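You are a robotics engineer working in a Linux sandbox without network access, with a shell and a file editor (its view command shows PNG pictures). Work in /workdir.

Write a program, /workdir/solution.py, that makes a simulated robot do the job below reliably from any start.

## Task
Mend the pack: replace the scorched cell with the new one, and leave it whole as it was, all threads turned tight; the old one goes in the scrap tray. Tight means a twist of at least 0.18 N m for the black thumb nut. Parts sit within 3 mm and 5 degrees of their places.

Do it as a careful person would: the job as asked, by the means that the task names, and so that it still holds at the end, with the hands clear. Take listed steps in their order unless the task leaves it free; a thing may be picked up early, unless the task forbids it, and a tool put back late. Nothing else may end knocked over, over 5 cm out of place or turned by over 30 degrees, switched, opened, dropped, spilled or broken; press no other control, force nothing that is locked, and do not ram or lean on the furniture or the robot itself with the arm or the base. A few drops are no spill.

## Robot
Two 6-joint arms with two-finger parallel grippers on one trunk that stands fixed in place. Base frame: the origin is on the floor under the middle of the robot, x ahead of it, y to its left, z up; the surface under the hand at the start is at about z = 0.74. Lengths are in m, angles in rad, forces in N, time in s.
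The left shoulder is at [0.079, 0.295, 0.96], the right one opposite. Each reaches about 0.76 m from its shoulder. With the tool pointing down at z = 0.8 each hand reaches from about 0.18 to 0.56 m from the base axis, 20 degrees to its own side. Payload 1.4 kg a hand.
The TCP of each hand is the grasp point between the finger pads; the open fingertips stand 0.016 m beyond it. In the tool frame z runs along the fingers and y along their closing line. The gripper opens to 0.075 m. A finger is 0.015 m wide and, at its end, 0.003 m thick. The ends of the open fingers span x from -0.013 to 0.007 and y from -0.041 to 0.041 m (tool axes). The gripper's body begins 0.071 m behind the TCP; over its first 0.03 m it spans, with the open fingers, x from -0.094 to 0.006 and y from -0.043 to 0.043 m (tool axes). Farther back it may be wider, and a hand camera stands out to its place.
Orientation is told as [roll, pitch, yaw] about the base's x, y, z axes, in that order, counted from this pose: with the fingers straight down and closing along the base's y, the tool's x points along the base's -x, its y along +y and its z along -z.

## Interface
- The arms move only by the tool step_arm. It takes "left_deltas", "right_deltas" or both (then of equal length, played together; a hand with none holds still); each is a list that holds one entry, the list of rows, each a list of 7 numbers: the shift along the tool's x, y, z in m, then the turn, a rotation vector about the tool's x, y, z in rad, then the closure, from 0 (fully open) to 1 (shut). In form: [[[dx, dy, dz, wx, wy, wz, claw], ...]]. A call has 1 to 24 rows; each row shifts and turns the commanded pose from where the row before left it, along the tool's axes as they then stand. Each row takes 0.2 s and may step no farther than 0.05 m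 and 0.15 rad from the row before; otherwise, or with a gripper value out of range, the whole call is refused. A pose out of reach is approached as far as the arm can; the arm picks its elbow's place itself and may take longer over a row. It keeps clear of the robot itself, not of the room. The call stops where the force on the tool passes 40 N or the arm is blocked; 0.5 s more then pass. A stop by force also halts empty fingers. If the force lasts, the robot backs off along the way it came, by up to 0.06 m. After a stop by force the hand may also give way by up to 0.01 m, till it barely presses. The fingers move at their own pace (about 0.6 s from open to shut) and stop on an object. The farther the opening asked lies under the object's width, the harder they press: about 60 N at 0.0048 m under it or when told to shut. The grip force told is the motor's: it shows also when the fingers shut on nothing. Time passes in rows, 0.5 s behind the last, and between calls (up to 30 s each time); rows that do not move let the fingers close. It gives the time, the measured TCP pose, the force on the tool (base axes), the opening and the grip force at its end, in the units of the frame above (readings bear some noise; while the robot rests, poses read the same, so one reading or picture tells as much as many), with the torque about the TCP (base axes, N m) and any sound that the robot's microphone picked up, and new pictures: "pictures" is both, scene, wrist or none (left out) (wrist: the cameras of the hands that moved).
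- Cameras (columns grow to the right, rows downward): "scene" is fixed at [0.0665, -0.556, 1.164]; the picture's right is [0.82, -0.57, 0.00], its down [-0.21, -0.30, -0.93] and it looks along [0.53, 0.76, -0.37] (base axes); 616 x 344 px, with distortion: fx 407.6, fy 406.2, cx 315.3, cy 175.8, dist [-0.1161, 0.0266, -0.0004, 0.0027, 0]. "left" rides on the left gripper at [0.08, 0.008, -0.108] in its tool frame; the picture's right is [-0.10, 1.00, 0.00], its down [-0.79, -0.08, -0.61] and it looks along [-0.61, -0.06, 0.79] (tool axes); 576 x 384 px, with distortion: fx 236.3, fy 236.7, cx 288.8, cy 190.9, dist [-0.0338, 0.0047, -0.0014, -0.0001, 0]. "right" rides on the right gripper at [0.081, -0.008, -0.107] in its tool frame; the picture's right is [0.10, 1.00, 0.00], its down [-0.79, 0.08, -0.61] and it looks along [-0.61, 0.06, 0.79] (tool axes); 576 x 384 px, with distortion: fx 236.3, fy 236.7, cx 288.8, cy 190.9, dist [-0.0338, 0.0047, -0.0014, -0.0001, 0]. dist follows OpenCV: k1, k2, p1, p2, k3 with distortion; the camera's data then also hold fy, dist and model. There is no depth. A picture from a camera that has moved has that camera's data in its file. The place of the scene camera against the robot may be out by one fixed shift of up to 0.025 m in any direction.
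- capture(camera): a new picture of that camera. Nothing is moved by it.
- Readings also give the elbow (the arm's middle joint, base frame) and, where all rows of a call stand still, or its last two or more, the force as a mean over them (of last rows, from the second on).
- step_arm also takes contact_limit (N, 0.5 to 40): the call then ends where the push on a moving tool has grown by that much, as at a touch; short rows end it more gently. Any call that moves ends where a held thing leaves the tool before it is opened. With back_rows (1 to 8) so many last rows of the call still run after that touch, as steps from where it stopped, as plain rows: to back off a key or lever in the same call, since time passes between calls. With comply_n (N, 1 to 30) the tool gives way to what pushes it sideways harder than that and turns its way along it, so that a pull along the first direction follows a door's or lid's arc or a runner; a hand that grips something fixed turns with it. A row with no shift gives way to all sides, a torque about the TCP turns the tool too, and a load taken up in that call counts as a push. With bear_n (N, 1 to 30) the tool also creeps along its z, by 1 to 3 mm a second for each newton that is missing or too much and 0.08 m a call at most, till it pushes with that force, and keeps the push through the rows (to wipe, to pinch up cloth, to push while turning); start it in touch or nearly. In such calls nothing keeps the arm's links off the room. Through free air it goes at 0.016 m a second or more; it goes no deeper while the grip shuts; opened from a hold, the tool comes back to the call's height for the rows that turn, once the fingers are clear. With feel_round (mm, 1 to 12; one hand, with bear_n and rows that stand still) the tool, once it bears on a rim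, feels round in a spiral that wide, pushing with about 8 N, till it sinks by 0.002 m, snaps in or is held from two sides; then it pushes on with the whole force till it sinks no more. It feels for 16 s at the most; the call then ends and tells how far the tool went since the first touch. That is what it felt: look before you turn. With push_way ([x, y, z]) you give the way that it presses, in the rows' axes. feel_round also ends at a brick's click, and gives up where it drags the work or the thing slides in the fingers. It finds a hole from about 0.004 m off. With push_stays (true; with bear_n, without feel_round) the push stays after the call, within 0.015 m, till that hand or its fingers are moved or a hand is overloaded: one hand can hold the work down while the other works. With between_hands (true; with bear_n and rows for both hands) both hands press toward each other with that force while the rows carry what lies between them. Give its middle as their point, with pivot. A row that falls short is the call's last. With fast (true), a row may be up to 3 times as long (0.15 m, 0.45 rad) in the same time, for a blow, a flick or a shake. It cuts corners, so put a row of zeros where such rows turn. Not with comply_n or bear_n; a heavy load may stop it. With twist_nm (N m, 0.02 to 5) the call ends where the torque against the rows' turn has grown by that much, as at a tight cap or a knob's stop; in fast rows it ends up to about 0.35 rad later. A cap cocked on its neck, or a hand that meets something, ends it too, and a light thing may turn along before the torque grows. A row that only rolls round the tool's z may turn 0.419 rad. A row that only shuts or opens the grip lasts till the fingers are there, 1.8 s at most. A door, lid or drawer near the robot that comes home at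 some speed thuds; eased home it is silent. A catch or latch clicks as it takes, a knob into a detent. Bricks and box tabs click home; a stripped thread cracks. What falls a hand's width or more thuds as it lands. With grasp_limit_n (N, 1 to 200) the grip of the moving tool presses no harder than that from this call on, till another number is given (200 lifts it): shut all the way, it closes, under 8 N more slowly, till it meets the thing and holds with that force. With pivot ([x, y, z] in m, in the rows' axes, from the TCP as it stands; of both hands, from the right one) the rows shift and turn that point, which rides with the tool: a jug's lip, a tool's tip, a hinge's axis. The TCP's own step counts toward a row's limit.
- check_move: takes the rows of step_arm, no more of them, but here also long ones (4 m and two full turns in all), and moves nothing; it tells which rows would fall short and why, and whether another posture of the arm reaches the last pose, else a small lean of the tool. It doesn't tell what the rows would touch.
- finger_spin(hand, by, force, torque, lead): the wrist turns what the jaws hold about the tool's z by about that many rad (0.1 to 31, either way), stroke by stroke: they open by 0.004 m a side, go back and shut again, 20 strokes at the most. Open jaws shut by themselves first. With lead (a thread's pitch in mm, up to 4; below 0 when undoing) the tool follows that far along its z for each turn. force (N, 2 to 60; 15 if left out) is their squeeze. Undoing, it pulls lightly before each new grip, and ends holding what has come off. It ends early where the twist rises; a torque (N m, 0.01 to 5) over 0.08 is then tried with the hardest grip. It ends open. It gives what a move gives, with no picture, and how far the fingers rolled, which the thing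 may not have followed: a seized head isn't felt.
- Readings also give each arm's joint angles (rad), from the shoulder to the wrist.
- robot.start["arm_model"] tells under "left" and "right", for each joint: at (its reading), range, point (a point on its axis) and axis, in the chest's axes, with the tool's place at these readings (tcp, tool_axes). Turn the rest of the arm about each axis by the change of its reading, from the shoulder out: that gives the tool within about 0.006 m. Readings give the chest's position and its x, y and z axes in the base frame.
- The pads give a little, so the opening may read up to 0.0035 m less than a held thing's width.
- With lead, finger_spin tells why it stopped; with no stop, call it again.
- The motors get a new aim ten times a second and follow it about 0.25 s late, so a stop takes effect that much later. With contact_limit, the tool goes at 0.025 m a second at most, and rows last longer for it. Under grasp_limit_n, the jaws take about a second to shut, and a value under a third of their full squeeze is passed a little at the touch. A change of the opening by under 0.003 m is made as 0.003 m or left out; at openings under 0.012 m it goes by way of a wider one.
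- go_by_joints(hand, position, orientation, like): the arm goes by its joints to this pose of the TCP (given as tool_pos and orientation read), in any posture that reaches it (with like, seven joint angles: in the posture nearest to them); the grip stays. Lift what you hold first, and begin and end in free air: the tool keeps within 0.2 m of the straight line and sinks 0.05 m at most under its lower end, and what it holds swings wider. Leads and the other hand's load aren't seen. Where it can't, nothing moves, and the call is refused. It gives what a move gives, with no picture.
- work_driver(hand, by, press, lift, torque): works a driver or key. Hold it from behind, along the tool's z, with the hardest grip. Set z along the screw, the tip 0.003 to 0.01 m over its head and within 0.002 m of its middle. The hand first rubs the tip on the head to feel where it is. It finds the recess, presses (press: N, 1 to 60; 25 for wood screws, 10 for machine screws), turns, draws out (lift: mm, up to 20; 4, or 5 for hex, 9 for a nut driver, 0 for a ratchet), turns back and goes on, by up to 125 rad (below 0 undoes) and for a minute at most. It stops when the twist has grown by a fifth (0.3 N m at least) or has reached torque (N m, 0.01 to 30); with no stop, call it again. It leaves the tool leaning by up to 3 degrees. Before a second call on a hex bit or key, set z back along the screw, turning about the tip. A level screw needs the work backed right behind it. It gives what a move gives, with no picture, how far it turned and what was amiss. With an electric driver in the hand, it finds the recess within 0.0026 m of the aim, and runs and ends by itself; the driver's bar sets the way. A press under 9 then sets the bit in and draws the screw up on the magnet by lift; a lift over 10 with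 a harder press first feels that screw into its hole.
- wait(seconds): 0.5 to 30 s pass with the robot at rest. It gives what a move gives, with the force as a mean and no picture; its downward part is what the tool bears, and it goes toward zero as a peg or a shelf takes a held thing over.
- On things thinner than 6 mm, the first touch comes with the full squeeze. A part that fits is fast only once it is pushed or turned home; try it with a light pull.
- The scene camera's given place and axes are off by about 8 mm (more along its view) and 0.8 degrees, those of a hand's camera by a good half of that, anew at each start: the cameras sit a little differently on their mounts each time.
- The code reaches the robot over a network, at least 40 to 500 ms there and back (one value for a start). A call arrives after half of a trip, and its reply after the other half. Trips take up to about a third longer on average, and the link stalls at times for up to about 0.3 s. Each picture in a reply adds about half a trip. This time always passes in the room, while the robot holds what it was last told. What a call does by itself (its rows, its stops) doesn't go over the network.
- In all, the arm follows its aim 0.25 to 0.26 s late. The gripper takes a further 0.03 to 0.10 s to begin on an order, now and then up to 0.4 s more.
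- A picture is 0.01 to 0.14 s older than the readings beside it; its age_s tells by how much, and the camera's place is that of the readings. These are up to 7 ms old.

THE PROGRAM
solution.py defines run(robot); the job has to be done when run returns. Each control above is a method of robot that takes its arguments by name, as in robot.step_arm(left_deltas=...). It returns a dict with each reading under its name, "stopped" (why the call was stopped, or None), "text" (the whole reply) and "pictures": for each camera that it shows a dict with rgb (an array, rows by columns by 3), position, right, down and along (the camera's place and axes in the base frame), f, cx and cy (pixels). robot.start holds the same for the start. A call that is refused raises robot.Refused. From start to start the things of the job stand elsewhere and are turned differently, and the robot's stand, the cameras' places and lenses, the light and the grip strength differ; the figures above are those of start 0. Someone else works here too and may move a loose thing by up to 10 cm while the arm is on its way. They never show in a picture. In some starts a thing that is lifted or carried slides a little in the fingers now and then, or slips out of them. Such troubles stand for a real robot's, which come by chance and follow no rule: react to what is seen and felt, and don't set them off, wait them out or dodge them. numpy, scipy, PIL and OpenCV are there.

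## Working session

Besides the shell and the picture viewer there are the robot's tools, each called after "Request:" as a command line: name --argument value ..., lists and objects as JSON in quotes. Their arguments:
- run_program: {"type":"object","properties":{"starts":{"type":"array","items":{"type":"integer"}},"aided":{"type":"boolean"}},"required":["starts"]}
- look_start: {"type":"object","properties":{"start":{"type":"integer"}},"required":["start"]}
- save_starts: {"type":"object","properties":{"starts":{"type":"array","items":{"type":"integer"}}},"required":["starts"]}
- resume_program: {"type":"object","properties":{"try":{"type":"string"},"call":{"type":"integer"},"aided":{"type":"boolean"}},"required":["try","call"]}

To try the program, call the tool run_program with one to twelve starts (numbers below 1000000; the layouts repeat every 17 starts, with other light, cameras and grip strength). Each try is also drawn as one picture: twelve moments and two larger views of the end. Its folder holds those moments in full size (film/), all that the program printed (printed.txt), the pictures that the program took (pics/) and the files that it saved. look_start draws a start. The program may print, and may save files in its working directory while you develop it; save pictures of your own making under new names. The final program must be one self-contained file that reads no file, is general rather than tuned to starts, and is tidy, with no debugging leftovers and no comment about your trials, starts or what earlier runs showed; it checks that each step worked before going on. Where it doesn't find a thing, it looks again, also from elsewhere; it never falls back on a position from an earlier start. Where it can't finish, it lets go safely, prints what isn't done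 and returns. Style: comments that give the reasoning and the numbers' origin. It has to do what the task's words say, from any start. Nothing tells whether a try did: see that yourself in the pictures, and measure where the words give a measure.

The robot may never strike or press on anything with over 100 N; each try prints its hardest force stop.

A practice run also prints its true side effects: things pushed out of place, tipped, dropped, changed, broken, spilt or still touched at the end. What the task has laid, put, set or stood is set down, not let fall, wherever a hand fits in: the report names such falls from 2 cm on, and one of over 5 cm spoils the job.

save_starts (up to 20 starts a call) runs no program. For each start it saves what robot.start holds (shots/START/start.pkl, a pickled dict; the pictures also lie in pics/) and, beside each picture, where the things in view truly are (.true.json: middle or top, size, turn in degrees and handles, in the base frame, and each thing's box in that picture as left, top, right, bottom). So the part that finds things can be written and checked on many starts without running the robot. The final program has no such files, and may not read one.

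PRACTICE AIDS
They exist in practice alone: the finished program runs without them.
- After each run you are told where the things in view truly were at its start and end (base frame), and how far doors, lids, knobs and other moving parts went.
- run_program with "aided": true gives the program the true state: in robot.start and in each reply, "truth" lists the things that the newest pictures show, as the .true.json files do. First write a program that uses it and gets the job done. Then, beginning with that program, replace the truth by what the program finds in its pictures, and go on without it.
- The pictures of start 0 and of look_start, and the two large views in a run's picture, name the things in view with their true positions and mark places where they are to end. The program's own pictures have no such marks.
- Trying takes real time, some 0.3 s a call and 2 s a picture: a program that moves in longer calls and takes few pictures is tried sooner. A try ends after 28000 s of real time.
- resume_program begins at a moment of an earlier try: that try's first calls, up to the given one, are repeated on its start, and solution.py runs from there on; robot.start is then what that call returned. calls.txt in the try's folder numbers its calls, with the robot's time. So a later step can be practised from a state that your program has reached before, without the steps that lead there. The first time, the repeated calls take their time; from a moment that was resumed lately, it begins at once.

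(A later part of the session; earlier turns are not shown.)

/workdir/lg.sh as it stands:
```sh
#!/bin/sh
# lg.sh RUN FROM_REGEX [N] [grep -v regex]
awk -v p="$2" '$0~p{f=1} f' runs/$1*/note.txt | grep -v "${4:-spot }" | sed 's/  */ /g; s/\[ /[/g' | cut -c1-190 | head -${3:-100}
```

```bash
cd /workdir && cat src/d_arm.py
```

```text
# ---------------------------------------------------------------- the arms

JOINTS = [0, 1, 3, 4, 5, 6]  # the third of the seven readings is a dummy
ELBOW = 2
# What lies between the motors' readings and the tool's true pose, with its standard deviations: each joint's
# zero, its sag per N m, a shift of the tool, a shift of the bench frame, and each joint's play.
ZERO, SAG, TOOL, FRAME, PLAY = (slice(k, k + 6) for k in range(0, 30, 6))
ERROR_SIZE = np.r_[np.array([1, 2, 2.5, 3.5, 2.5, 4]) * DEG, np.array([0, 0.15, 0.3, 0.7, 0.6, 0]) * DEG,
                   [1.5 * MM] * 3, [0.4 * DEG] * 3, np.array([50, 50, 5]) * MM, np.array([0.7, 0.7, 8]) * DEG,
                   np.array([0.12, 0.06, 0.06, 0.1, 0.15, 0.15]) * DEG]
WINDUP = np.r_[[6 * MM] * 3, [4 * DEG] * 3]  # the most that corrections may add up to: about 8 N on a blocked hand


class Arm:
    """One arm. Its goals are true poses in the bench frame; a Kalman filter, fed by the hand camera's
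    pictures of the pack, learns how they differ from what the motors read."""

    def __init__(self, robot, name):
        self.robot, self.name, self.side = robot, name, 1 if name == "left" else -1
        model = robot.start["arm_model"][name]
        chest = np.array(robot.start["chest position"])
        self.rest, (self.low, self.high) = np.array(model["at"])[JOINTS], np.array(model["range"])[JOINTS].T
        self.low[ELBOW] = 0.4  # it is straight at 0.24, and nearly stretched the arm follows its aim badly
        self.points, self.axes = np.array(model["point"])[JOINTS] + chest, unit(np.array(model["axis"])[JOINTS])
        self.rest_pose = pose(model["tcp"] + chest, Rotation.from_matrix(np.transpose(model["tool_axes"])).as_rotvec())
        self.bench = pose((0.55, 0, 0.74))  # the bench frame in the base frame; until the pack is found, the middle of the reach
        self.error, self.doubt = np.zeros(30), np.diag(ERROR_SIZE ** 2)
        self.joints, self.held = self.rest, None
        self.take(robot.start)
        self.aim, self.wound = self.read, np.zeros(6)  # the commanded pose, and the corrections made to it
        self.claw = 1 - min(self.width / OPEN, 1)
        self.mount = inv(self.read) @ Picture(robot.start["pictures"][name]).read
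        # Swung out to its own side, the arm leaves the whole bench to the other.
        self.home = self.solve(inv(self.bench) @ tool_pose((0.2, self.side * 0.46, 1.0), self.side * 45 * DEG, 0))[0]

    def chain(self, joints):
        """The tool's pose in the base frame, with a point on each joint's axis and that axis."""
        steps = pose(self.points) @ pose(rotvec=self.axes * (joints - self.rest)[..., None]) @ pose(-self.points)
        frame, points, axes = np.eye(4), [], []
        for k in range(6):
            frame = frame @ steps[..., k, :, :]
            points.append(apply(frame, self.points[k]))
            axes.append(frame[..., :3, :3] @ self.axes[k])
        return frame @ self.rest_pose, np.stack(points, axis=-2), np.stack(axes, axis=-2)

    @staticmethod
    def jacobian(tool, points, axes):
        """How the tool moves, in its own axes, with each joint."""
        return adjoint(inv(tool)) @ np.swapaxes(np.concatenate([np.cross(points, axes), axes], axis=-1), -1, -2)

    def true_pose(self, joints):
        """The tool's pose in the bench frame at these readings, its Jacobian, and the load on each joint."""
        _, points, axes = self.chain(joints)
        # Rough masses of upper arm, forearm, wrist and hand, with the last joint that carries each:
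        # only the shape of the load matters, as the filter learns its size.
        masses = ((1, [1, 2], 1), (1, [2, 3], 2), (0.6, [4], 3), (0.8, [5], 5))
        load = sum(mass * (np.arange(6) <= last)
                   * (np.cross(points[..., at, :].mean(-2, keepdims=True) - points, -9.8 * Z) * axes).sum(-1)
                   for mass, at, last in masses)
        error = self.error
        tool, points, axes = self.chain(joints + error[ZERO] + error[SAG] * load + error[PLAY])
        tool = tool @ exp(error[TOOL])
        return exp(error[FRAME]) @ inv(self.bench) @ tool, self.jacobian(tool, points, axes), load

    def solve(self, goals, start=(0.3, 0.6, 1.4, 0.9, 1.57, 0), spare=0.0):
        """The readings that bring the tool nearest to each goal, and the room (rad) left to the joints' stops.

        The room is -1 where the goal is out of reach. Begun from the middle of its range, the wrist's roll
        finds the right way round.
        """
        shape, goals = goals.shape[:-2], goals.reshape(-1, 4, 4)
        joints = np.array(np.broadcast_to(start, (len(goals), 6)), float)
        low, high = self.low + spare, self.high - spare
        scale = np.array([1, 1, 1, 0.2, 0.2, 0.2])  # a radian counts like the hand's length
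        misses, busy = np.zeros(len(goals)), np.arange(len(goals))
        for _ in range(30):
            if not len(busy):
                break
            now = joints[busy]
            tool, slopes, _ = self.true_pose(now)
            miss, slopes = scale * log(inv(tool) @ goals[busy]), scale[:, None] * slopes
            pull = np.einsum("nij,ni->nj", slopes, miss)
            free = ~((now <= low) & (pull < 0) | (now >= high) & (pull > 0))
            slopes = slopes * free[:, None]
            damping = (2e-5 + 0.15 * norm(miss, axis=1))[:, None, None] * np.eye(6)  # keeps it from swinging about a far goal
            step = np.linalg.solve(np.swapaxes(slopes, 1, 2) @ slopes + damping, (pull * free)[..., None])[..., 0]
            size = np.abs(step).max(1)
            joints[busy] = np.clip(now + step / np.maximum(size / 0.5, 1)[:, None], low, high)
            misses[busy], busy = norm(miss, axis=1), busy[size > 3e-4]
        room = np.minimum(joints - self.low, self.high - joints)
        room[:, ELBOW] /= 2  # the elbow moves twice as far as the others for a change of reach
        return joints.reshape(shape + (6,)), np.where(misses < 0.5 * MM, room.min(1), -1).reshape(shape)

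    def take(self, reply):
        """Takes in a reply's readings."""
        self.reply = reply
        rotvec = Rotation.from_euler("xyz", reply[self.name + "_orientation"]).as_rotvec()
        self.read = pose(reply[self.name + "_tool_pos"], rotvec) @ DOWN
        self.width = reply[self.name + "_grip_width"]
        self.push, self.twist = reply[self.name + "_force"][2], reply[self.name + "_torque"][2]
        # The joints are told coarsely, the pose finely: one Newton step makes them agree.
        joints = np.array(reply[self.name + "_joint angles"])[JOINTS]
        tool, points, axes = self.chain(joints)
        slopes = self.jacobian(tool, points, axes)
        joints = joints + np.linalg.solve(slopes.T @ slopes + 1e-6 * np.eye(6), slopes.T @ log(inv(tool) @ self.read))
        # A joint's play is forgotten as it moves.
        kept = np.ones(30)
        kept[PLAY] = np.exp(-np.abs(joints - self.joints) / 0.03 - 0.05)
        self.error = self.error * kept
        self.doubt = self.doubt * np.outer(kept, kept) + np.diag(ERROR_SIZE ** 2 * (1 - kept ** 2))
        self.joints = joints

    @property
    def tool(self):
        return self.true_pose(self.joints)[0]

    def view(self):
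        """The bench frame as the camera is expected to see it, its covariance, and how it moves with each error."""
        tool, per_joint, load = self.true_pose(self.joints)
        slopes = np.hstack([per_joint, per_joint * load, np.eye(6), adjoint(inv(tool)), per_joint])
        slopes = -adjoint(inv(self.mount)) @ slopes
        return inv(tool @ self.mount), slopes @ self.doubt @ slopes.T + spread(0.15, 0.03), slopes

    def learn(self, shift, after):
        """Kalman update from a picture that moved the view by `shift` and narrowed its covariance to `after`."""
        _, before, slopes = self.view()
        gain = self.doubt @ slopes.T @ inv(before)
        self.error = self.error + gain @ shift
        self.doubt = self.doubt - gain @ (before - after) @ gain.T

    def tie(self, seen):
        """Starts the filter anew from one view of the bench frame, good to about 2 mm and a degree."""
        self.error = np.zeros(30)
        place = self.tool @ self.mount @ seen
        self.bench = self.bench @ pose(place[:3, 3] * [1, 1, 0], log(place)[3:] * Z)
        weight = inv(adjoint(seen) @ spread(2, 1) @ adjoint(seen).T)
        for _ in range(3):  # the step is too large for one linear update
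            self.doubt = np.diag(ERROR_SIZE ** 2)
            view, before, _ = self.view()
            after = inv(inv(before) + weight)
            self.learn(after @ weight @ log(seen @ inv(view)), after)

    def hand(self, fingers=FINGER_MASKS):
        """The hand's own parts as bodies that ride with the camera."""
        frame = inv(self.mount)
        return [Body(fingers[side], frame @ pose(side * self.width / 2 * Y), True, None) for side in (-1, 1)] + [Body(PALM, frame, True, None)]

    def find_fingers(self):
        """Learns how the camera sits on its mount, from the open fingers' outline against the mat."""
        bodies = [Body(body.solids, self.mount @ body.pose, False, 0) for body in self.hand(FINGERS)]
        fit = Fit(self.picture(), inv(self.mount), bodies + [Body(MAT, turn(np.pi, X, Z / 2), True, None)], [spread((3, 3, 6), 0.3)])
        if fit.quality(0) > 0.6:
            self.mount = inv(fit.view)
        return fit.quality(0) > 0.6

    def rows_by_joints(self, path, pace=0.035):
        """Rows along a path of readings, at this pace in m a row and just under the 0.15 rad allowed."""
        aims = np.vstack([self.aim[None], self.chain(path)[0]])
        steps = log(inv(aims[:-1]) @ aims[1:])
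        cost = np.r_[0, np.cumsum(np.maximum(norm(steps[:, :3], axis=1) / pace, norm(steps[:, 3:], axis=1) / 0.146) + 1e-9)]
        count = int(np.ceil(cost[-1]))
        at = np.interp(np.linspace(0, cost[-1], count + 1), cost, np.arange(len(aims)))
        leg = np.minimum(at.astype(int), len(steps) - 1)
        aims = aims[leg] @ exp(steps[leg] * (at - leg)[:, None])
        self.aim = aims[-1]
        return [row + [self.claw] for row in log(inv(aims[:-1]) @ aims[1:]).tolist()]

    def rows(self, goals, pace=0.015):
        """Rows through true poses in the bench frame."""
        path, room = self.solve(goals.reshape(-1, 4, 4))
        if room.min() < 0:
            raise Mishap(f"a pose is out of the {self.name} arm's reach")
        return self.rows_by_joints(path, pace)

    def pause(self, count=1, opening=None):
        """Rows that stand still, with the jaws set to this opening from now on."""
        if opening is not None:
            self.claw = float(np.clip(1 - opening / OPEN, 0, 1))
        return [[0.0] * 6 + [self.claw] for _ in range(count)]

    def play(self, rows, **options):
        """Plays rows. Returns whether they were stopped by a twist that was asked for; any other stop is a mishap."""
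        stopped = None
        while rows and not stopped:
            try:
                self.take(self.robot.step_arm(**{self.name + "_deltas": [rows[:24]]}, **options))
            except self.robot.Refused as refusal:
                self.aim = self.read
                raise Mishap(f"a move was refused: {refusal}") from None
            rows, stopped = rows[24:], self.reply["stopped"]
        if stopped:
            self.aim = self.read
        if self.held and self.width < self.held.shape.width / 2:
            part, self.held = self.held, None
            part.pose, part.holder, part.missing = self.tool @ part.pose, None, True
            raise Mishap(f"the {part.name} slipped out of the fingers")
        if stopped and "twist_nm" not in options:
            raise Mishap(f"the {self.name} arm was stopped: {stopped}")
        return bool(stopped)

    def move(self, goal, pace=0.015):
        self.play(self.rows(goal, pace))

    def correct(self, goal, share):
        """Has the next rows make up for a share of what the tool falls short of its goal by.

        Friction leaves it up to 3 mm short, and the robot's own commanded pose drifts from `aim`.
        """
        step = np.clip(self.wound + share * log(inv(self.tool) @ goal), -WINDUP, WINDUP) - self.wound
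        self.wound, self.aim = self.wound + step, self.aim @ exp(-step)

    def sideways(self, goal, point):
        """The goal, raised or lowered so that this point of the tool is at its present height."""
        return up(apply(self.tool, point)[2] - apply(goal, point)[2]) @ goal

    def settle(self, goal, points, within, level=False):
        """Brings these points of the tool close to their goals; with `level`, only sideways."""
        for _ in range(4):
            wanted = self.sideways(goal, np.mean(points, axis=0)) if level else goal
            if norm(apply(wanted, points) - apply(self.tool, points), axis=1).max() < within:
                return
            self.correct(wanted, 0.7)
            self.move(goal)

    def picture(self):
        """A picture with its readings, after a row at rest: a picture is up to 0.14 s older than they are."""
        self.play(self.pause(), pictures="wrist")
        return Picture(self.reply["pictures"][self.name])
```

```bash
cd /workdir && ./lg.sh 021 'persist.screw on' 70
```

```text
 922.8 c511 persist(screw on the right nut, outer, right nut)
 922.8 c511 screw_on(right nut)
 922.8 c511 start_nut(right nut)
 922.8 c511 fetch(right nut, Goals(1))
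 922.8 c511 pick(right nut, <0.0 0.0 13.5 yaw 15 tilt 25 roll 0>)
 927.2 c512 . l 15 <-102.1 -149.3 85.8 yaw 0 tilt 25 roll -0> lag [0. -0.1 0.9] w 67.8 F [-3.8 3. 0.1] Tz -0.04
 928.9 c513 . l 1 <-101.6 -149.2 85.4 yaw 0 tilt 25 roll -0> lag [0.5 0. 0.2] w 47.9 F [0.7 -0.3 -0.6] Tz -0.01
 929.7 c514 fit 334/375 54/54 241/246 view [0.5 0.5 0.3] [-0. 0.2 -0. ]
 929.7 c514 look#116 left <-102.2 -150.1 85.1 yaw 0 tilt 25 roll -0> right nut True [-102.4 -149.8 0.5 | 0.0 -0.0 -14.4]
 931.2 c515 . l 3 <-102.0 -150.1 43.7 yaw 1 tilt 25 roll -0> lag [0.5 -0.4 1.5] w 47.9 F [0.8 -0.7 1.5] Tz 0.01
 932.1 c516 fit 252/311 57/57 216/225 view [0.2 -0.2 -0.2] [0.1 0.1 0.1]
 932.1 c516 look#117 left <-101.8 -150.5 43.9 yaw 1 tilt 25 roll -0> right nut True [-102.5 -149.9 0.4 | 0.0 -0.0 -14.4]
 933.4 c517 . l 2 <-102.6 -149.9 15.9 yaw 1 tilt 25 roll -0> lag [0.2 -0.3 2. ] w 47.9 F [1.1 0.4 0.5] Tz 0.0
 934.3 c518 fit 200/224 50/57 192/204 view [0.1 -0.2 -0.4] [0. 0. 0.1]
 934.3 c518 look#118 left <-102.2 -150.0 15.9 yaw 1 tilt 25 roll -0> right nut True [-102.9 -149.9 0.3 | -0.0 -0.0 -14.4]
 935.5 c519 . l 1 <-102.4 -150.0 13.8 yaw 1 tilt 25 roll 0> lag [0.5 -0.4 0.1] w 47.9 F [-2.5 3.7 0.7] Tz -0.05
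 937.1 c520 . l 1 <-102.5 -149.7 13.6 yaw 1 tilt 25 roll 0> lag [0.4 -0.1 -0.1] w 26.9 F [1.4 -0.8 0.7] Tz 0.0
 938.1 c521 . l 2 <-102.8 -149.6 16.9 yaw 1 tilt 25 roll 0> lag [-0.4 -0.2 -4.2] w 26.9 F [0.3 0. -1.6] Tz -0.02
 939.3 c522 . l 2 <-101.7 -148.6 25.8 yaw 1 tilt 25 roll 0> lag [0.8 0.9 -2.8] w 26.9 F [2.4 -5.6 -2.5] Tz 0.05
 940.1 c523 fit 231/267 34/34 192/199 view [0.2 0.2 0.2] [-0.1 0.1 0. ]
 940.1 c523 look#119 left <-102.4 -148.9 25.4 yaw 1 tilt 25 roll 0> HELD [-102.3 -148.9 12.7 | 0.1 -0.3 -14.1] slid [0.5 0.1 0.7 | 0.0 -0.3 0.0]
 940.1 c523 best_goal(right nut, Goals(1))
 940.1 c523 -> [0.0 -87.0 101.8 | 0.0 0.0 0.0]
 940.1 c523 -> [0.0 -87.0 101.8 | 0.0 0.0 0.0]
 940.1 c523 insert(right nut, [0.0 -87.0 101.8 | 0.0 0.0 0.0])
 943.0 c524 . l 9 <-45.1 -87.1 120.6 yaw 16 tilt 25 roll 0> lag [-0.4 -0.7 -4. ] w 26.9 F [0.7 0.8 -1.7] Tz -0.04
 943.8 c525 fit 361/385 33/33 296/309 view [-0.3 0.5 -0.6] [0. -0. -0.1]
 943.8 c525 look#120 left <-44.6 -86.7 120.2 yaw 16 tilt 25 roll 0> HELD [-44.6 -86.7 107.6 | 0.2 0.2 0.3] slid [0.5 0.1 0.7 | 0.0 -0.2 0.0]
 945.2 c526 . l 2 <0.7 -86.8 130.6 yaw 16 tilt 25 roll 0> lag [0.9 0.4 1.2] w 26.9 F [-6.3 4.9 -1.5] Tz 0.05
 946.1 c527 fit 437/487 16/31 225/242 view [0.6 0.1 0.7] [0.1 0.2 -0. ]
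 946.1 c527 fit 437/487 15/30 224/242 view [0.6 0.1 0.7] [0.1 0.2 -0. ]
 946.1 c527 fit 439/489 19/34 224/242 view [0.6 0.1 0.7] [0.1 0.2 -0. ]
 946.1 c527 look#121 left <0.6 -87.9 131.1 yaw 16 tilt 25 roll -0> HELD [-3.4 -89.1 127.4 | 4.7 -19.8 0.4] slid [0.0 0.0 -0.0 | 0.0 0.0 -0.0]
 946.1 c527 !! insert: Mishap the right nut has shifted in the fingers
 946.1 c527 !! start_nut: Mishap the right nut has shifted in the fingers
 946.1 c527 !! screw_on: Mishap the right nut has shifted in the fingers
 946.1 c527 screw_on(right nut)
 946.1 c527 start_nut(right nut)
 946.1 c527 fetch(right nut, Goals(1))
 946.1 c527 best_goal(right nut, Goals(1))
 946.1 c527 detours(right nut, array(2, 72))
 946.1 c527 -> (array([[-inf, -inf, -inf, -inf, -inf, -inf, -inf, -inf, -in
 946.1 c527 best_goal(right nut, Goals(65), array(65,))
 946.1 c527 !! fetch: Mishap there is no place to take the right nut anew
 946.1 c527 !! start_nut: Mishap there is no place to take the right nut anew
 946.1 c527 !! screw_on: Mishap there is no place to take the right nut anew
 946.1 c527 screw_on(right nut)
 946.1 c527 start_nut(right nut)
 946.1 c527 fetch(right nut, Goals(1))
 946.1 c527 best_goal(right nut, Goals(1))
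 946.1 c527 detours(right nut, array(2, 72))
 946.1 c527 -> (array([[-inf, -inf, -inf, -inf, -inf, -inf, -inf, -inf, -in
 946.1 c527 best_goal(right nut, Goals(65), array(65,))
 946.1 c527 !! fetch: Mishap there is no place to take the right nut anew
 946.1 c527 !! start_nut: Mishap there is no place to take the right nut anew
 946.1 c527 !! screw_on: Mishap there is no place to take the right nut anew
 946.1 c527 screw_on(right nut)
 946.1 c527 start_nut(right nut)
 946.1 c527 fetch(right nut, Goals(1))
 946.1 c527 best_goal(right nut, Goals(1))
 946.1 c527 detours(right nut, array(2, 72))
 946.1 c527 -> (array([[-inf, -inf, -inf, -inf, -inf, -inf, -inf, -inf, -in
 946.1 c527 best_goal(right nut, Goals(65), array(65,))
 946.1 c527 !! fetch: Mishap there is no place to take the right nut anew
 946.1 c527 !! start_nut: Mishap there is no place to take the right nut anew
 946.1 c527 !! screw_on: Mishap there is no place to take the right nut anew
 946.1 c527 screw_on(right nut)
 946.1 c527 start_nut(right nut)
 946.1 c527 fetch(right nut, Goals(1))
 946.1 c527 best_goal(right nut, Goals(1))
```

```bash
cd /workdir && export OMP_NUM_THREADS=1 OPENBLAS_NUM_THREADS=1 && cat see.py | head -50 && python3 see.py 021 119 120 121 k=4 w=200 h=150 cols=2
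```

```text
"""see.py RUN n n n ... [k=2] : the looks of a run with their outlines"""
from snap import *
from snap import _p,_T,_hand
run=glob.glob(f'runs/{sys.argv[1]}*')[0]; S=snaps(run); ims=[]
opt=dict(k=2,w=760,h=560,cols=3,raw=0,x=288,y=170); ns=[]
for a in sys.argv[2:]:
    if '=' in a: opt[a.split('=')[0]]=int(a.split('=')[1])
    else: ns.append(int(a))
fits=[]; f0=Bench.fit
def keep(self,*a,**k):
    fits.append(f0(self,*a,**k)); return fits[-1]
Bench.fit=keep
for n in ns:
    s=S[n-1]; del fits[:]
    if s['chain'][0]=='look': job,pic,r=relook(run,s)
    else: job,pic=restore(run,s); job.look(); r=None
    f=fits[0]; k=opt['k']
    print(n,s['chain'][:3],r,[' '.join(f'{a:.0f}/{b}' for a,b in zip(f.found,f.due)) for f in fits])
    im=draw(pic,f.view,f.bodies if not opt['raw'] else [],k)
    ims.append(label(cv2.getRectSubPix(im,(opt['w'],opt['h']),(opt['x']*k,opt['y']*k)),n))
save('a',ims,min(opt['cols'],len(ims)))
119 ['look', '_looked', 'pick'] False ['231/267 34/34 192/199']
120 ['look', '_looked', 'insert'] False ['361/385 33/33 296/309']
121 ['look', '_looked', 'insert'] False ['437/487 16/31 225/242', '437/487 15/30 224/242', '439/489 19/34 224/242']
```

```bash
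cd /workdir && cat src/c_edges.py
```

```text
# ---------------------------------------------------------------- laying shapes on a picture's edges

def is_mat(rgb, share=0.5):
    """Whether a colour has this share of the mat's blueness; by hue alone, so that shadow and sheen pass."""
    return (rgb[..., 2:] > rgb[..., :2] * (BLUE[2] / np.array(BLUE[:2])) ** share).all(-1)


def tone(rgb):
    """Colour as brightness and two hues, scaled so that shading and grain make about one unit."""
    r, g, b = np.moveaxis(np.log(np.maximum(rgb, 0) + 25.0), -1, 0)
    return np.stack([(r + g + b) / 3 / 0.25, (r - g) / 0.17, ((r + g) / 2 - b) / 0.17], axis=-1)


def heed(due):
    """Weights for a tone's three parts: the stronger its hue, the less its brightness says, which light and sheen change."""
    return np.where([True, False, False], 1 / (1 + norm(due[..., 1:], axis=-1, keepdims=True) / 3), 1)


def alike(seen, due):
    """How alike two tones are, from 0 to 1."""
    return np.exp(-((heed(due) * (seen - due)) ** 2).sum(-1) / 8)


class Picture:
    """A picture with its lens. Spots on it are told in the pixels of an ideal lens, from its middle."""

    def __init__(self, data):
        self.data = data
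        self.f = data["f"]
        axes = np.array([data["right"], data["down"], data["along"]]).T
        self.read = pose(data["position"], Rotation.from_matrix(axes).as_rotvec())
        rgb = data["rgb"].astype(np.float32)
        # The bench's mat serves as the grey card: it takes out the camera's gain and colour cast.
        mat = is_mat(rgb, 0.3) & (rgb[..., 2] > 50)
        gain = np.array(BLUE) / np.median(rgb[mat], axis=0) if mat.sum() > 500 else np.ones(3)
        self.rgb = rgb * gain.astype(np.float32)

    def project(self, points):
        return self.f * points[..., :2] / np.maximum(points[..., 2:], 1e-3)

    def rays(self, spots):
        return np.concatenate([spots / self.f, np.ones(spots.shape[:-1] + (1,))], axis=-1)

    def pixels(self, spots):
        k1, k2, p1, p2, k3 = self.data.get("dist", np.zeros(5))
        x, y = spots[..., 0] / self.f, spots[..., 1] / self.f
        r2 = np.minimum(x * x + y * y, 2.5)  # the lens's polynomial folds back outside the picture
        radial = 1 + r2 * (k1 + r2 * (k2 + r2 * k3))
        u = self.f * (x * radial + 2 * p1 * x * y + p2 * (r2 + 2 * x * x)) + self.data["cx"]
        v = self.data.get("fy", self.f) * (y * radial + p1 * (r2 + 2 * y * y) + 2 * p2 * x * y)
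        return np.stack([u, v + self.data["cy"]], axis=-1).astype(np.float32)

    def shows(self, spots, margin=3):
        at = self.pixels(spots)
        return ((at > margin) & (at < np.array(self.rgb.shape[1::-1]) - 1 - margin)).all(axis=-1)

    def colours(self, spots):
        """Colours at a two-dimensional array of spots."""
        return cv2.remap(self.rgb, self.pixels(spots), None, cv2.INTER_LINEAR, borderMode=cv2.BORDER_REPLICATE)


# A body's pose is told in the bench frame, or in the camera's if it rides with the hand. Its number is None
# where it only hides things, 0 for a landmark, and counts from 1 for the bodies whose own pose is sought.
Body = namedtuple("Body", "solids pose rides number")


def in_camera(bodies, view):
    """Each solid with its pose in the camera's frame and its body's number; view: the bench in that frame."""
    return [(solid, body.pose if body.rides else view @ body.pose, body.number) for body in bodies for solid in body.solids]


def first_hits(scene, rays):
    """For rays from the camera: the first solid that each meets (-1: none), its colour, and the depth there."""
    depth, which = np.full(len(rays), np.inf), np.full(len(rays), -1)
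    for index, (solid, frame, _) in enumerate(scene):
        corners = apply(frame, solid.corners)
        if corners[:, 2].max() < 0:
            continue
        near = np.arange(len(rays))
        if corners[:, 2].min() > 1e-3:
            flat = corners[:, :2] / corners[:, 2:]
            (left, top), (right, bottom) = flat.min(0), flat.max(0)
            near = np.flatnonzero((rays[:, 0] >= left) & (rays[:, 0] <= right) & (rays[:, 1] >= top) & (rays[:, 1] <= bottom))
        enter = solid.entry(inv(frame)[:3, 3], rays[near] @ frame[:3, :3])
        hit = (enter > 0) & (enter < depth[near])
        depth[near[hit]], which[near[hit]] = enter[hit], index
    return which, np.array([solid.colour for solid, _, _ in scene] + [UNKNOWN], float)[which], depth


class Outline:
    """Points on the visible outlines of the numbered bodies, each with the colours due on its two sides."""

    GAMMA = 1.9  # undoing the pictures' gamma keeps a blurred edge from creeping toward its dark side

    def __init__(self, picture, scene, spacing, only=None):
        found = [np.zeros((0, 7))]
        for index, (solid, frame, number) in enumerate(scene):
            if number is None or not solid.traced or only not in (None, number):
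                continue
            facing = solid.planes @ inv(frame)[:, 3] > 0
            ends = apply(frame, solid.edges[facing[solid.sides[:, 0]] != facing[solid.sides[:, 1]]])
            ends = ends[(ends[:, :, 2] > 0.015).all(1)]
            flat = picture.project(ends)
            way = flat[:, 1] - flat[:, 0]
            outward = np.cross(ends[:, 0], ends[:, 1]) @ apply(frame, solid.corners.mean(0))
            normal = unit(way[:, ::-1] * [1, -1]) * np.sign(outward)[:, None]
            run = np.r_[0, np.cumsum(np.clip(norm(way, axis=1), 1e-9, 1000))]
            steps = np.arange(spacing / 2, run[-1], spacing)
            edge = np.searchsorted(run, steps) - 1
            share = ((steps - run[edge]) / np.diff(run)[edge])[:, None]
            points = ends[edge, 0] * (1 - share) + ends[edge, 1] * share
            found.append(np.c_[points, normal[edge], np.tile([index, number], (len(edge), 1))])
        found = np.vstack(found)
        found = found[picture.shows(picture.project(found[:, :3]))]
        spots, normals = picture.project(found[:, :3]), found[:, 3:5]
        # A point counts where two clearly different colours meet, each wider than the pictures' blur.
        probes = spots[:, None] + np.array([-1.6, -0.2, 0.2, 1.6])[:, None] * normals[:, None]
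        which, colour, _ = first_hits(scene, picture.rays(probes.reshape(-1, 2)))
        which, colour = which.reshape(-1, 4), colour.reshape(-1, 4, 3)
        inside, outside = tone(colour[:, 1]), tone(colour[:, 2])
        keep = ((which[:, 1] == found[:, 5]) & (colour >= 0).all((1, 2))
                & (colour[:, 0] == colour[:, 1]).all(1) & (colour[:, 2] == colour[:, 3]).all(1)
                & (norm(np.minimum(heed(inside), heed(outside)) * (inside - outside), axis=1) > 1.6))
        self.picture = picture
        self.points, self.spots, self.normals = found[keep, :3], spots[keep], normals[keep]
        self.numbers, self.inside, self.outside = found[keep, 6].astype(int), inside[keep], outside[keep]
        # A body as bright as the mat is told from it by hue alone, or its shadow would pass for its edge.
        contrast, shade = self.outside - self.inside, unit(np.array(BLUE) ** self.GAMMA)
        self.by_hue = (colour[keep, 2] == BLUE).all(1) & (np.abs(contrast[:, 0]) < 0.45 * norm(contrast[:, 1:], axis=1))
        self.step = colour[keep, 2] ** self.GAMMA - colour[keep, 1] ** self.GAMMA
        self.step -= np.outer(self.step @ shade * self.by_hue, shade)

    def slopes(self):
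        """Pixels that each point moves outward for a small motion told in the camera's frame."""
        depth = self.points[:, 2:]
        push = np.c_[self.normals, -(self.normals * self.points[:, :2] / depth).sum(1)] * self.picture.f / depth
        return np.c_[push, np.cross(self.points, push)]

    def search(self, reach):
        """Places across the outline, half a pixel apart; how much each looks like the edge that is due
        (0 to 1); and how steeply the colour changes there."""
        wide = np.arange(-reach - 2, reach + 2.25, 0.5)
        spots = self.spots[:, None] + wide[:, None] * self.normals[:, None]
        along = (self.normals[:, ::-1] * [1, -1])[:, None]
        rgb = sum(self.picture.colours(spots + side * along) for side in (-1, 0, 1)) / 3
        seen, inside, outside = tone(rgb), self.inside[:, None], self.outside[:, None]
        before, after = seen[:, :-8], seen[:, 8:]
        weights = np.minimum(heed(inside), heed(outside))
        due = weights * (outside - inside)
        # Hue is blurred more than brightness, so less of its change shows within these four pixels.
        rise = np.clip((weights * (after - before) * due).sum(2) / (due * due).sum(2) * (1 + 0.6 * self.by_hue[:, None]), 0, 1)
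        # What lies behind a body is less sure than its own colour.
        score = rise * alike(before, inside) * (0.4 + 0.6 * alike(after, outside))
        level = (np.maximum(rgb, 0) ** self.GAMMA * unit(self.step)[:, None]).sum(2)
        gradient = gaussian_filter1d(level, 1.2, axis=1, order=1)[:, 4:-4]
        return wide[4:-4], score * self.picture.shows(spots[:, 4:-4], 1), gradient

    def matches(self, reach):
        """Each point's offset to its edge, from the steepest place near the best score, and that score."""
        offsets, score, gradient = self.search(reach)
        rows = np.arange(len(score))
        best = (score * np.exp(-0.5 * (offsets / reach) ** 2)).argmax(1)
        near = np.abs(np.arange(len(offsets)) - best[:, None]) <= 3
        peak = np.clip(np.where(near, gradient, -np.inf).argmax(1), 1, len(offsets) - 2)
        a, b, c = (gradient[rows, peak + k] for k in (-1, 0, 1))
        sharp = (b >= a) & (b >= c) & (b > 0)
        shift = 0.25 * (a - c) / np.minimum(a - 2 * b + c, -1e-9)
        return offsets[peak] + shift * sharp, score[rows, best] * sharp

    def sweep(self, slopes, doubt):
        """The correction, among ever closer draws from its covariance, that lays the most points on edges."""
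        dice = np.random.default_rng(0)
        root = np.linalg.cholesky(doubt)
        moves = slopes @ root
        reach = float(np.clip(np.ceil(3 * np.percentile(norm(moves, axis=1), 80)), 4, 60))
        sharp = self.search(reach)[1]
        rows, mean, shape = np.arange(len(moves)), np.zeros(6), np.eye(6)
        for blur in np.geomspace(max(reach / 8, 1), 0.7, 7 if reach > 8 else 3):
            score = gaussian_filter1d(maximum_filter(sharp, (1, int(2 * blur) | 1)), 2 * blur, axis=1)
            score = np.pad(score, ((0, 0), (1, 1)))
            draws = mean + dice.standard_normal((1500, 6)) @ shape.T
            at = np.clip(np.rint((draws @ moves.T + reach) * 2).astype(int) + 1, 0, score.shape[1] - 1)
            merit = score[rows, at].mean(1) - 0.002 * (draws ** 2).sum(1)
            best = draws[np.argsort(merit)[-60:]]
            mean, shape = best.mean(0), np.linalg.cholesky(1.5 * np.cov(best.T) + 1e-6 * np.eye(6))
        return root @ mean


class Fit:
    """Lays bodies on one picture, by moving the view and the sought bodies within their doubts.

    doubts: the covariance of the view (in the camera's axes), then that of each sought body (in its own).
    By the bodies' numbers, `due` counts the outline points in view and `found` those that lie on an edge.
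    `support` is that share for the motion that they tell least: low for a long body that has moved lengthwise.
    """

    def __init__(self, picture, view, bodies, doubts):
        self.picture, self.view, self.bodies = picture, view, bodies
        prior = block_diag(*doubts) + 1e-12 * np.eye(6 * len(doubts))
        self.shift, self.doubt = np.zeros(len(prior)), prior
        self.due, self.found, self.support = np.zeros((3, len(doubts)))
        for number in range(len(doubts)):
            # The camera first, then body by body: draws are dense enough in six unknowns at a time.
            outline, slopes = self.trace(4.0, number or None)
            if len(slopes) >= 8:
                own, step = slice(6 * number, 6 * number + 6), np.zeros(len(prior))
                step[own] = outline.sweep(slopes[:, own], prior[own, own])
                self.advance(step)
        stiffness = inv(prior)
        for reach in (4, 3, 2, 2):
            outline, slopes = self.trace(2.5)
            if len(slopes) < 8:
                return
            offsets, score = outline.matches(reach)
            step = np.zeros(len(prior))
            for _ in range(5):
                # Neighbouring points err together, so each counts as good to a pixel only.
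                weight = np.clip(3 * score - 0.3, 0, 1) / (1 + ((offsets - slopes @ step) / (0.35 * reach)) ** 2) ** 2
                self.doubt = inv((slopes.T * weight) @ slopes + stiffness)
                step = self.doubt @ ((slopes.T * weight) @ offsets - stiffness @ self.shift)
            self.advance(step)
        on_edge = (score > 0.2) & (np.abs(offsets - slopes @ step) < 1 + 0.6 * outline.by_hue)
        self.due = np.bincount(outline.numbers, minlength=len(doubts))
        self.found = np.bincount(outline.numbers, on_edge, len(doubts))
        for number in range(1, len(doubts)):
            own = slice(6 * number, 6 * number + 6)
            told, due = ((slopes[:, own].T * counts) @ slopes[:, own] + stiffness[own, own] for counts in (on_edge, 1))
            self.support[number] = np.linalg.eigvals(np.linalg.solve(due, told)).real.min()

    def trace(self, spacing, only=None):
        """The outline as it stands, and the pixels that its points move with each unknown."""
        outline = Outline(self.picture, in_camera(self.bodies, self.view), spacing, only)
        moves = outline.slopes()
        slopes = np.zeros((len(moves), len(self.shift)))
        for body in self.bodies:
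            own = outline.numbers == body.number
            slopes[own, :6] = 0 if body.rides else moves[own]
            if body.number:
                frame = body.pose if body.rides else self.view @ body.pose
                slopes[own, 6 * body.number:6 * body.number + 6] = moves[own] @ adjoint(frame)
        return outline, slopes

    def advance(self, step):
        self.shift = self.shift + step
        moves = exp(step.reshape(-1, 6))
        self.view = moves[0] @ self.view
        self.bodies = [body._replace(pose=body.pose @ moves[body.number]) if body.number else body for body in self.bodies]

    def pose(self, number):
        return next(body.pose for body in self.bodies if body.number == number)

    def quality(self, number):
        """The share of a body's outline that was found; a glimpse of under 20 points counts for less."""
        return self.found[number] / max(self.due[number], 20)

    def shows(self, number):
        """Whether a body is where it was laid. Shadows and sheen can cost it half of its outline."""
        return self.quality(number) > 0.4 and self.support[number] > 0.15


# ---------------------------------------------------------------- searching a picture by colour

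class Sight:
    """A picture beside what the known bodies should make of it, on a grid of 3 pixels."""

    STEP, MIDDLE = 3, np.array([105, 70])

    def __init__(self, picture, view, bodies):
        self.picture, self.view, self.matched = picture, view, {}
        spots = np.stack(np.meshgrid(*(self.STEP * np.arange(-half, half + 1.0) for half in self.MIDDLE)), axis=-1)
        rgb = sum(picture.colours(spots + shift) for shift in circle(1, 4)) / 4
        self.tones, self.mat = tone(rgb), is_mat(rgb)
        self.hand, scene = [body for body in bodies if body.rides], in_camera(bodies, view)
        which, due, depth = (a.reshape(spots.shape[:2] + a.shape[1:]) for a in first_hits(scene, picture.rays(spots).reshape(-1, 3)))
        self.depth = np.where(picture.shows(spots) & (due[..., 0] >= 0), depth, 0)
        self.owner = np.array([index for index, body in enumerate(bodies) for _ in body.solids] + [-1])[which]
        # A colour is strange if it isn't the mat's and no known body within two grid steps accounts for it.
        due = np.where(due[..., :1] >= 0, tone(due), tone(np.array(BLACK)))
        due[(due == tone(np.array(BLUE, float))).all(-1)] = 0
        known = [alike(self.tones, np.roll(due, (a, b), axis=(0, 1))) for a in (-2, 0, 2) for b in (-2, 0, 2)]
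        self.strange = np.clip(1.2 - 2 * np.max(known, axis=0), 0, 1) * ~self.mat

    def cells(self, spots):
        at = np.clip(np.rint(spots / self.STEP), -self.MIDDLE, self.MIDDLE).astype(int) + self.MIDDLE
        return at[..., 1], at[..., 0]

    def find(self, points):
        """The grid cells of points in the bench frame, and whether no known body hides them."""
        points = apply(self.view, points)
        at = self.cells(self.picture.project(points))
        return at, (points[..., 2] < self.depth[at] + 6 * MM) & (self.depth[at] > 0)

    def facing(self, places, marks):
        """The marks of a body at these poses, in the bench frame, and how squarely each faces the camera."""
        eye = inv(self.view @ places)[..., None, :3, 3]
        return apply(places, marks[:, :3]), (unit(eye - marks[:, :3]) * marks[:, 3:6]).sum(-1)

    def maps(self, shape):
        """How well each grid cell matches each of a shape's colours, with some allowance for shading."""
        if shape not in self.matched:
            match = np.minimum(1.5 * alike(self.tones[:, :, None], tone(shape.colours)), 1)
            self.matched[shape] = match * ((0.3 + 0.7 * self.strange) * ~self.mat)[..., None]
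        return self.matched[shape]

    def likeness(self, shape, rest, places):
        """From 0 to 1 for a shape moved from `rest` by each of `places`: all its colours show there,
        no mat shows just inside its rim, and none of its colours just outside."""
        marks = shape.marks[shape.marks[:, 3:6] @ rest[2, :3] > -0.5][:140]
        patches = (marks[:, None, 6:] == shape.colours).all(-1)
        points, facing = self.facing(places @ rest, marks)
        at, seen = self.find(points)
        facing = np.maximum(facing, 0) + 1e-9
        sizes = (facing * seen + 1e-9) @ patches
        matches = (self.maps(shape)[(*at, patches.argmax(1))] * facing * seen) @ patches / np.maximum(sizes, 1e-9)
        # In a geometric mean one colour can't make up for another: a white wall isn't half a pack.
        inside = np.exp((sizes * np.log(matches + 0.05)).sum(-1) / sizes.sum(-1))
        in_view = np.minimum(sizes.sum(-1) / facing.sum(-1) / 0.7, 1)
        corners = self.picture.project(apply(self.view @ places @ rest, shape.corners))
        outward = circle(1, 12)
        rim = np.take_along_axis(corners, (corners @ outward.T).argmax(1)[..., None], axis=1)
        rim = np.hstack([rim + share * (np.roll(rim, -1, axis=1) - rim) for share in (0.25, 0.75)])
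        outward = np.vstack([unit(outward + np.roll(outward, -1, axis=0))] * 2)
        inner, outer = self.cells(rim - 2 * outward), self.cells(rim + 4 * outward)
        seen = self.depth[outer] > 0
        spill = ((self.maps(shape).max(-1)[outer] * seen).sum(-1) + 1) / (seen.sum(-1) + 1)
        return inside * in_view * (1 - spill) * (1 - 0.7 * self.mat[inner].mean(-1))

    def scan(self, shape, spots, yaws, rise=0):
        """The likeliest few poses of a shape that rests near one of these spots, give or take `rise` in height."""
        at, seen = self.find(spots + apply(shape.rests[0], shape.middle))
        spots = spots[seen & (maximum_filter(self.maps(shape).max(-1), 3)[at] > 0.4)]
        dice, eye, found = np.random.default_rng(0), inv(self.view)[:3, 3], []
        for rest in shape.rests if len(spots) else []:
            upright = shape.is_round and abs(rest[2, 2]) > 0.5
            places = (pose(spots)[:, None] @ turn(yaws[:1] if upright else yaws)).reshape(-1, 4, 4)
            scores = np.concatenate([self.likeness(shape, rest, some) for some in np.array_split(places, len(places) // 3000 + 1)])
            for _ in range(max(6 // len(shape.rests), 3)):
                best = places[scores.argmax()]
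                near = norm(places[:, :3, 3] - best[:3, 3], axis=1) < max(shape.size / 4, 15 * MM)
                scores[near & (places[:, :3, 0] @ best[:3, 0] > np.cos(40 * DEG))] = 0
                for size in (1, 0.6, 0.35, 0.2):
                    steps = size * dice.standard_normal((300, 6)) * (np.arange(300) > 0)[:, None]
                    sight_line = (best[:3, 3] - eye) / (best[2, 3] - eye[2])
                    slide = exp(steps * [2 * MM + shape.size / 30, 2 * MM + shape.size / 30, 0, 0, 0, 6 * DEG])
                    tries = pose(rise * steps[:, 2:3] * sight_line) @ best @ slide
                    merits = self.likeness(shape, rest, tries)
                    best = tries[merits.argmax()]
                found.append((merits.max(), best @ rest))
        return [place for merit, place in sorted(found, key=lambda pair: -pair[0])[:5] if merit > 0.15]

    def agreement(self, shape, place):
        """How well a body's colours show at this pose, each colour counting the same however small its patch."""
        points, facing = self.facing(place, shape.marks)
        seen = self.find(points)[1] & (facing > 0.3)
        spots = self.picture.project(apply(self.view, points))
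        match = alike(tone(self.picture.colours(spots[None])[0]), tone(shape.marks[:, 6:]))
        patches = [seen & (shape.marks[:, 6:] == colour).all(1) for colour in shape.colours]
        return np.mean([match[patch].mean() for patch in patches if patch.sum() >= 5] or [0])
```

View /workdir/v/a.png

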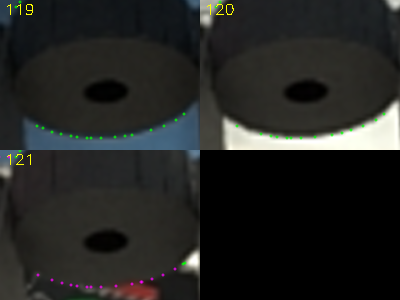

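```bash
cd /workdir && cat src/b_model.py
```

```text
# ---------------------------------------------------------------- shapes
# Sizes are in mm, measured in pictures of the parts; colours are as they look beside the bench's mat.
# The bench frame has its origin on the mat under the pack's middle, y along the pack to the robot's left,
# x away from the pack's labelled front, and z up.

BLUE, BLACK, STEEL, GREY, WHITE = (75, 112, 148), (45, 47, 47), (150, 148, 146), (195, 195, 192), (215, 210, 200)
YELLOW, GREEN, RED, BROWN = (215, 190, 30), (42, 118, 78), (135, 32, 33), (50, 28, 12)
BRASS, COPPER, ORANGE, TIN = (130, 100, 45), (135, 82, 50), (165, 85, 44), (145, 140, 132)
UNKNOWN = (-1, -1, -1)
STUDS, SOCKETS = (87, -87), (-60, -30, 0, 30, 60)  # along y
CELL_SEAT, STRIP_SEAT, COVER_SEAT, NUT_SEAT = 12 * MM, 77 * MM, 71 * MM, 96 * MM  # heights of their undersides
OPEN = 75 * MM


class Solid:
    """A convex solid, from its corners in mm. Only a traced one is looked for; the others just hide things."""

    def __init__(self, corners, colour, traced=True):
        hull = ConvexHull(np.array(corners, float))
        planes, face = np.unique(hull.equations.round(6), axis=0, return_inverse=True)
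        pairs = [(a, k, b) for a, row in enumerate(hull.neighbors) for k, b in enumerate(row) if face[a] < face[b]]
        self.corners = hull.points[hull.vertices] * MM
        self.planes = planes * [1, 1, 1, MM]
        self.edges = np.array([hull.points[np.delete(hull.simplices[a], k)] for a, k, _ in pairs]) * MM
        self.sides = np.array([(face[a], face[b]) for a, _, b in pairs])
        self.triangles, self.normals = hull.points[hull.simplices] * MM, hull.equations[:, :3]
        self.colour, self.traced = colour, traced

    def moved(self, frame):
        return Solid(apply(frame, self.corners) / MM, self.colour, self.traced)

    def entry(self, starts, ways):
        """How far along each ray it is met: 0 from inside, and infinity where the ray misses."""
        height, slope = starts @ self.planes[:, :3].T + self.planes[:, 3], ways @ self.planes[:, :3].T
        reach = -height / np.where(slope == 0, 1e-12, slope)
        enter = np.where(slope < 0, reach, 0).max(-1, initial=0)
        return np.where(enter < np.where(slope >= 0, reach, np.inf).min(-1), enter, np.inf)

    def surface(self, spacing):
        """Rows of point, normal and colour, all over the solid."""
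        rows = []
        for corners, normal in zip(self.triangles, self.normals):
            count = int(norm(corners - np.roll(corners, 1, axis=0), axis=1).max() / spacing) + 1
            a, b = np.tril_indices(count + 1)
            points = np.c_[count - a, b, a - b] @ corners / count
            rows.append(np.c_[points, np.tile(np.r_[normal, self.colour], (len(points), 1))])
        return np.vstack(rows)


def box(xs, ys, zs, colour, traced=True):
    return Solid([(x, y, z) for x in xs for y in ys for z in zs], colour, traced)


def circle(radius, count=32):
    return radius * np.array([(np.cos(a), np.sin(a)) for a in np.arange(count) * TURN / count])


def prism(outline, zs, colour, traced=True):
    return Solid([(x, y, z) for x, y in outline for z in zs], colour, traced)


def rod(radius, zs, colour, y=0, traced=True):
    return prism(circle(radius) + (0, y), zs, colour, traced)


def walls(outer, inner, zs, colour):
    """A ring of walls between two outlines."""
    return [prism([outer[k - 1], outer[k], inner[k - 1], inner[k]], zs, colour) for k in range(len(outer))]


def octagon(x, y, corner):
    half = [(x, y - corner), (x - corner, y), (corner - x, y), (-x, y - corner)]
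    return half + [(-a, -b) for a, b in half]


def thin_out(points, spacing):
    """Indices of the first of these points in each cube of this size."""
    return np.unique(np.floor(points / spacing), axis=0, return_index=True)[1]


def cloud(solids, spacing):
    """The solids' corners, and points on their faces about this far apart."""
    faces = np.vstack([solid.surface(spacing)[:, :3] for solid in solids])
    return np.vstack([solid.corners for solid in solids] + [faces[thin_out(faces, spacing)]])


class Shape:
    """A rigid body made of solids.

    rests: the angles from upright, in degrees, at which it stays put. A round one is the same all round its z.
    """

    def __init__(self, solids, rests=(0,), is_round=False):
        self.solids, self.is_round, self.leans = solids, is_round, np.array(rests) * DEG
        self.points = cloud(solids, 2.5 * MM)
        corners = np.vstack([solid.corners for solid in solids])
        corners = corners[ConvexHull(corners).vertices]
        self.corners = corners[thin_out(corners, 7 * MM)]
        low, high = self.points.min(0), self.points.max(0)
        self.middle, self.size = (low + high) / 2, (high - low).max()
        self.rests = [self.laid(turn(lean, X) @ pose(-self.middle), 0) for lean in self.leans]
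        # Marks are points of the surface that look out into the open. By their colours the body is known in a picture.
        marks = np.vstack([solid.surface(self.size / 50) for solid in solids])
        marks = marks[np.random.default_rng(0).permutation(len(marks))]
        for solid in solids:
            starts, ways = marks[:, :3] + 0.05 * MM * marks[:, 3:6], marks[:, 3:6]
            marks = marks[solid.entry(starts, ways) == np.inf]
        self.marks = marks[np.sort(thin_out(marks[:, :3], self.size / 40))]
        self.colours = np.unique(self.marks[:, 6:], axis=0)
        self.spins = turn(np.arange(0, 360 if is_round else 1, 15) * DEG)
        self.flips = turn(np.array([0, np.pi] if is_round else [0]), X, self.middle)  # its outline hardly tells these apart

    def laid(self, place, floor):
        """The nearest pose in which it is at rest on a floor of this height."""
        lean = np.arccos(np.clip(place[2, 2], -1, 1))
        rest = self.leans[np.abs(self.leans - lean).argmin()]
        place = turn(rest - lean, unit(np.cross(Z, place[:3, 2])), apply(place, self.middle)) @ place
        return up(floor - apply(place, self.points)[:, 2].min()) @ place


class Part(Shape):
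    """A shape that is handled, by jaws that close along its x.

    grip: the height at which they take it; width: how wide it is there; force: their squeeze in N.
    entry: how far over its seat it first meets the pack; draw: how far it has to be raised to be clear of it.
    """

    def __init__(self, solids, grip, width, force, entry, draw, is_round=False):
        super().__init__(solids, (0, 90, 180) if is_round else (0,), is_round)
        self.grip, self.width, self.force, self.entry, self.draw = grip * MM, width * MM, force, entry * MM, draw * MM
        self.opening = min(self.width + 20 * MM, OPEN)
        self.sparse = cloud(solids, 12 * MM)
        self.keys = np.outer([0] if is_round else STUDS, Y) * MM  # the points that have to meet socket or studs
        # A short part fits between the fingers any way up. Over a long one, camera or palm would touch it.
        yaws, tilts = ([90], np.arange(-180, 180, 5)) if is_round else ([-90, 90], np.arange(10, 41, 5))
        self.grasps = np.vstack([tool_pose(self.grip * Z, yaw * DEG, tilts * DEG) for yaw in yaws])


def finger(side, colour, margin=0.0):
    """One finger in the tool frame with the jaws shut, from its sections: z, far edge, outer and inner face."""
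    sections = ((16, -5.3, 2.8, -0.2), (-11, -29, 7.6, 0.5), (-30, -51, 15.5, 3), (-49, -84, 23.2, 1), (-62, -92, 23.2, 1))
    return [Solid([(x, side * y, z + margin) for z, far, outer, inner in pair
                   for x, y in ((7 + margin, inner - margin), (7 + margin, outer + margin),
                                (far, inner - margin), (far, inner + 2 + margin))], colour)
            for pair in zip(sections, sections[1:])]


def cell(sleeve, band, ring):
    """A cell, plus end up. Its sleeve is in two pieces so that the rim of its socket is traced too."""
    solids = [rod(13, (0, 29.2), sleeve), rod(13, (29.2, 63.3), sleeve), band,
              rod(11, (63.3, 64), ring), rod(5.4, (64, 65), STEEL)]
    return Part(solids, grip=50, width=26, force=30, entry=29.2, draw=68, is_round=True)


FINGERS = {side: finger(side, (52, 52, 52)) for side in (-1, 1)}
FINGER_MASKS = {side: finger(side, UNKNOWN, 0.8) for side in (-1, 1)}
PALM = [box((-94, 12), (-62, 62), (-100, -61), UNKNOWN)]
CAMERA_AND_WRIST = [box((66, 94), (-22, 22), (-122, -94), UNKNOWN), box((0, 66), (-12, 12), (-128, -105), UNKNOWN),
                    box((-90, 3), (-45, 45), (-200, -100), UNKNOWN)]
FINGER_POINTS = {side: cloud(FINGERS[side], 9 * MM) for side in (-1, 1)}
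BODY_POINTS = cloud(PALM + CAMERA_AND_WRIST, 18 * MM)

MAT = [box((-2000, 2000), (-2000, 2000), (-10, 0), BLUE, False)]
FIXTURE = Shape([box((-47, 47), (-127.2, 127.2), (0, 7.6), STEEL), box((-45.2, -34), (-35, 35), (7.6, 8.3), YELLOW)]
                + [box((a * x0, a * x1), (b * y0, b * 106), (7.6, 19), BLACK)
                   for x0, x1, y0 in ((22.5, 30, 85), (9, 22.5, 98.5)) for a in (-1, 1) for b in (-1, 1)])
BASE = Shape([box((-22, 22), (-98, 98), (7.6, 41.2), BLACK), box((-22.1, -22), (20, 70), (29.2, 38.8), GREY),
              box((-22.1, -22), (-63.3, -27), (29.8, 38.4), (150, 50, 55), False)]
             + [rod(6, (41.2, 77), BLACK, y) for y in STUDS] + [rod(3, (77, 104), (118, 120, 116), y) for y in STUDS])
GOOD_CELL = cell(GREEN, rod(13.1, (55.8, 58.6), (160, 180, 170), traced=False), (172, 52, 46))
SCORCHED_CELL = cell(BROWN, rod(13.1, (43, 56), (28, 22, 20), traced=False), (42, 38, 35))
STRIP = Part([box((-10.9, 10.9), (-95.2, 95.2), (0, 1.4), COPPER),
              Solid([(a * x, b * y, z) for a in (-1, 1) for b in (-1, 1)
                     for x, y, z in ((8.2, 15.8, 1.4), (8.2, 15.8, 12.3), (6.3, 13.8, 14.3))], ORANGE)]
             + [rod(radius, (1.4, top), colour, y) for y in (-60, -30, 30, 60) for radius, top, colour in ((5, 1.5, TIN), (3, 1.6, COPPER))],
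             grip=12, width=17, force=20, entry=27.5, draw=32)
COVER = Part([box((-23.9, 23.9), (-102, 102), (0, 25), GREY),
              prism(((-12.3, -45.2), (-12.3, -19.2), (12.6, -32.2)), (25, 25.1), BLACK, False),
              prism(((-10, -42), (-10, -22.4), (8.8, -32.2)), (25, 25.2), YELLOW)],
             grip=13, width=48, force=25, entry=27.5, draw=37)
NUT = Part([rod(8, (0, 5.2), BRASS, traced=False), rod(14.1, (5.2, 15.9), BLACK)],
           grip=13.5, width=28, force=40, entry=2.5, draw=10, is_round=True)
TRAY = Shape([prism(octagon(54.5, 74.5, 5), (0, 4), RED), box((-54.6, -54.5), (-46, 46), (8, 28), STEEL, False)]
             + walls(octagon(54.5, 74.5, 5), octagon(52, 72, 4), (4, 35), RED))
HOLDER = Shape([box((-34, 34), (-34, 34), (0, 6), (72, 80, 82))] + walls(circle(17, 12), circle(14, 12), (6, 24), BLACK))
LEAFLET = Shape([Solid([(x + back, y, z) for x, z in ((0, 0), (152, 264)) for y in (-213, 213) for back in (0, 3)], WHITE)])
```

```bash
cd /workdir && export OMP_NUM_THREADS=1 OPENBLAS_NUM_THREADS=1 && python3 see.py 021 120 121 46 48 k=2 w=700 h=520 cols=2 y=170
```

```text
120 ['look', '_looked', 'insert'] False ['361/385 33/33 296/309']
121 ['look', '_looked', 'insert'] False ['437/487 16/31 225/242', '437/487 15/30 224/242', '439/489 19/34 224/242']
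46 ['look', '_looked', 'watch'] True ['9/11 194/200 131/131']
48 ['look', '_looked', 'visit'] False ['267/362 80/88']
```

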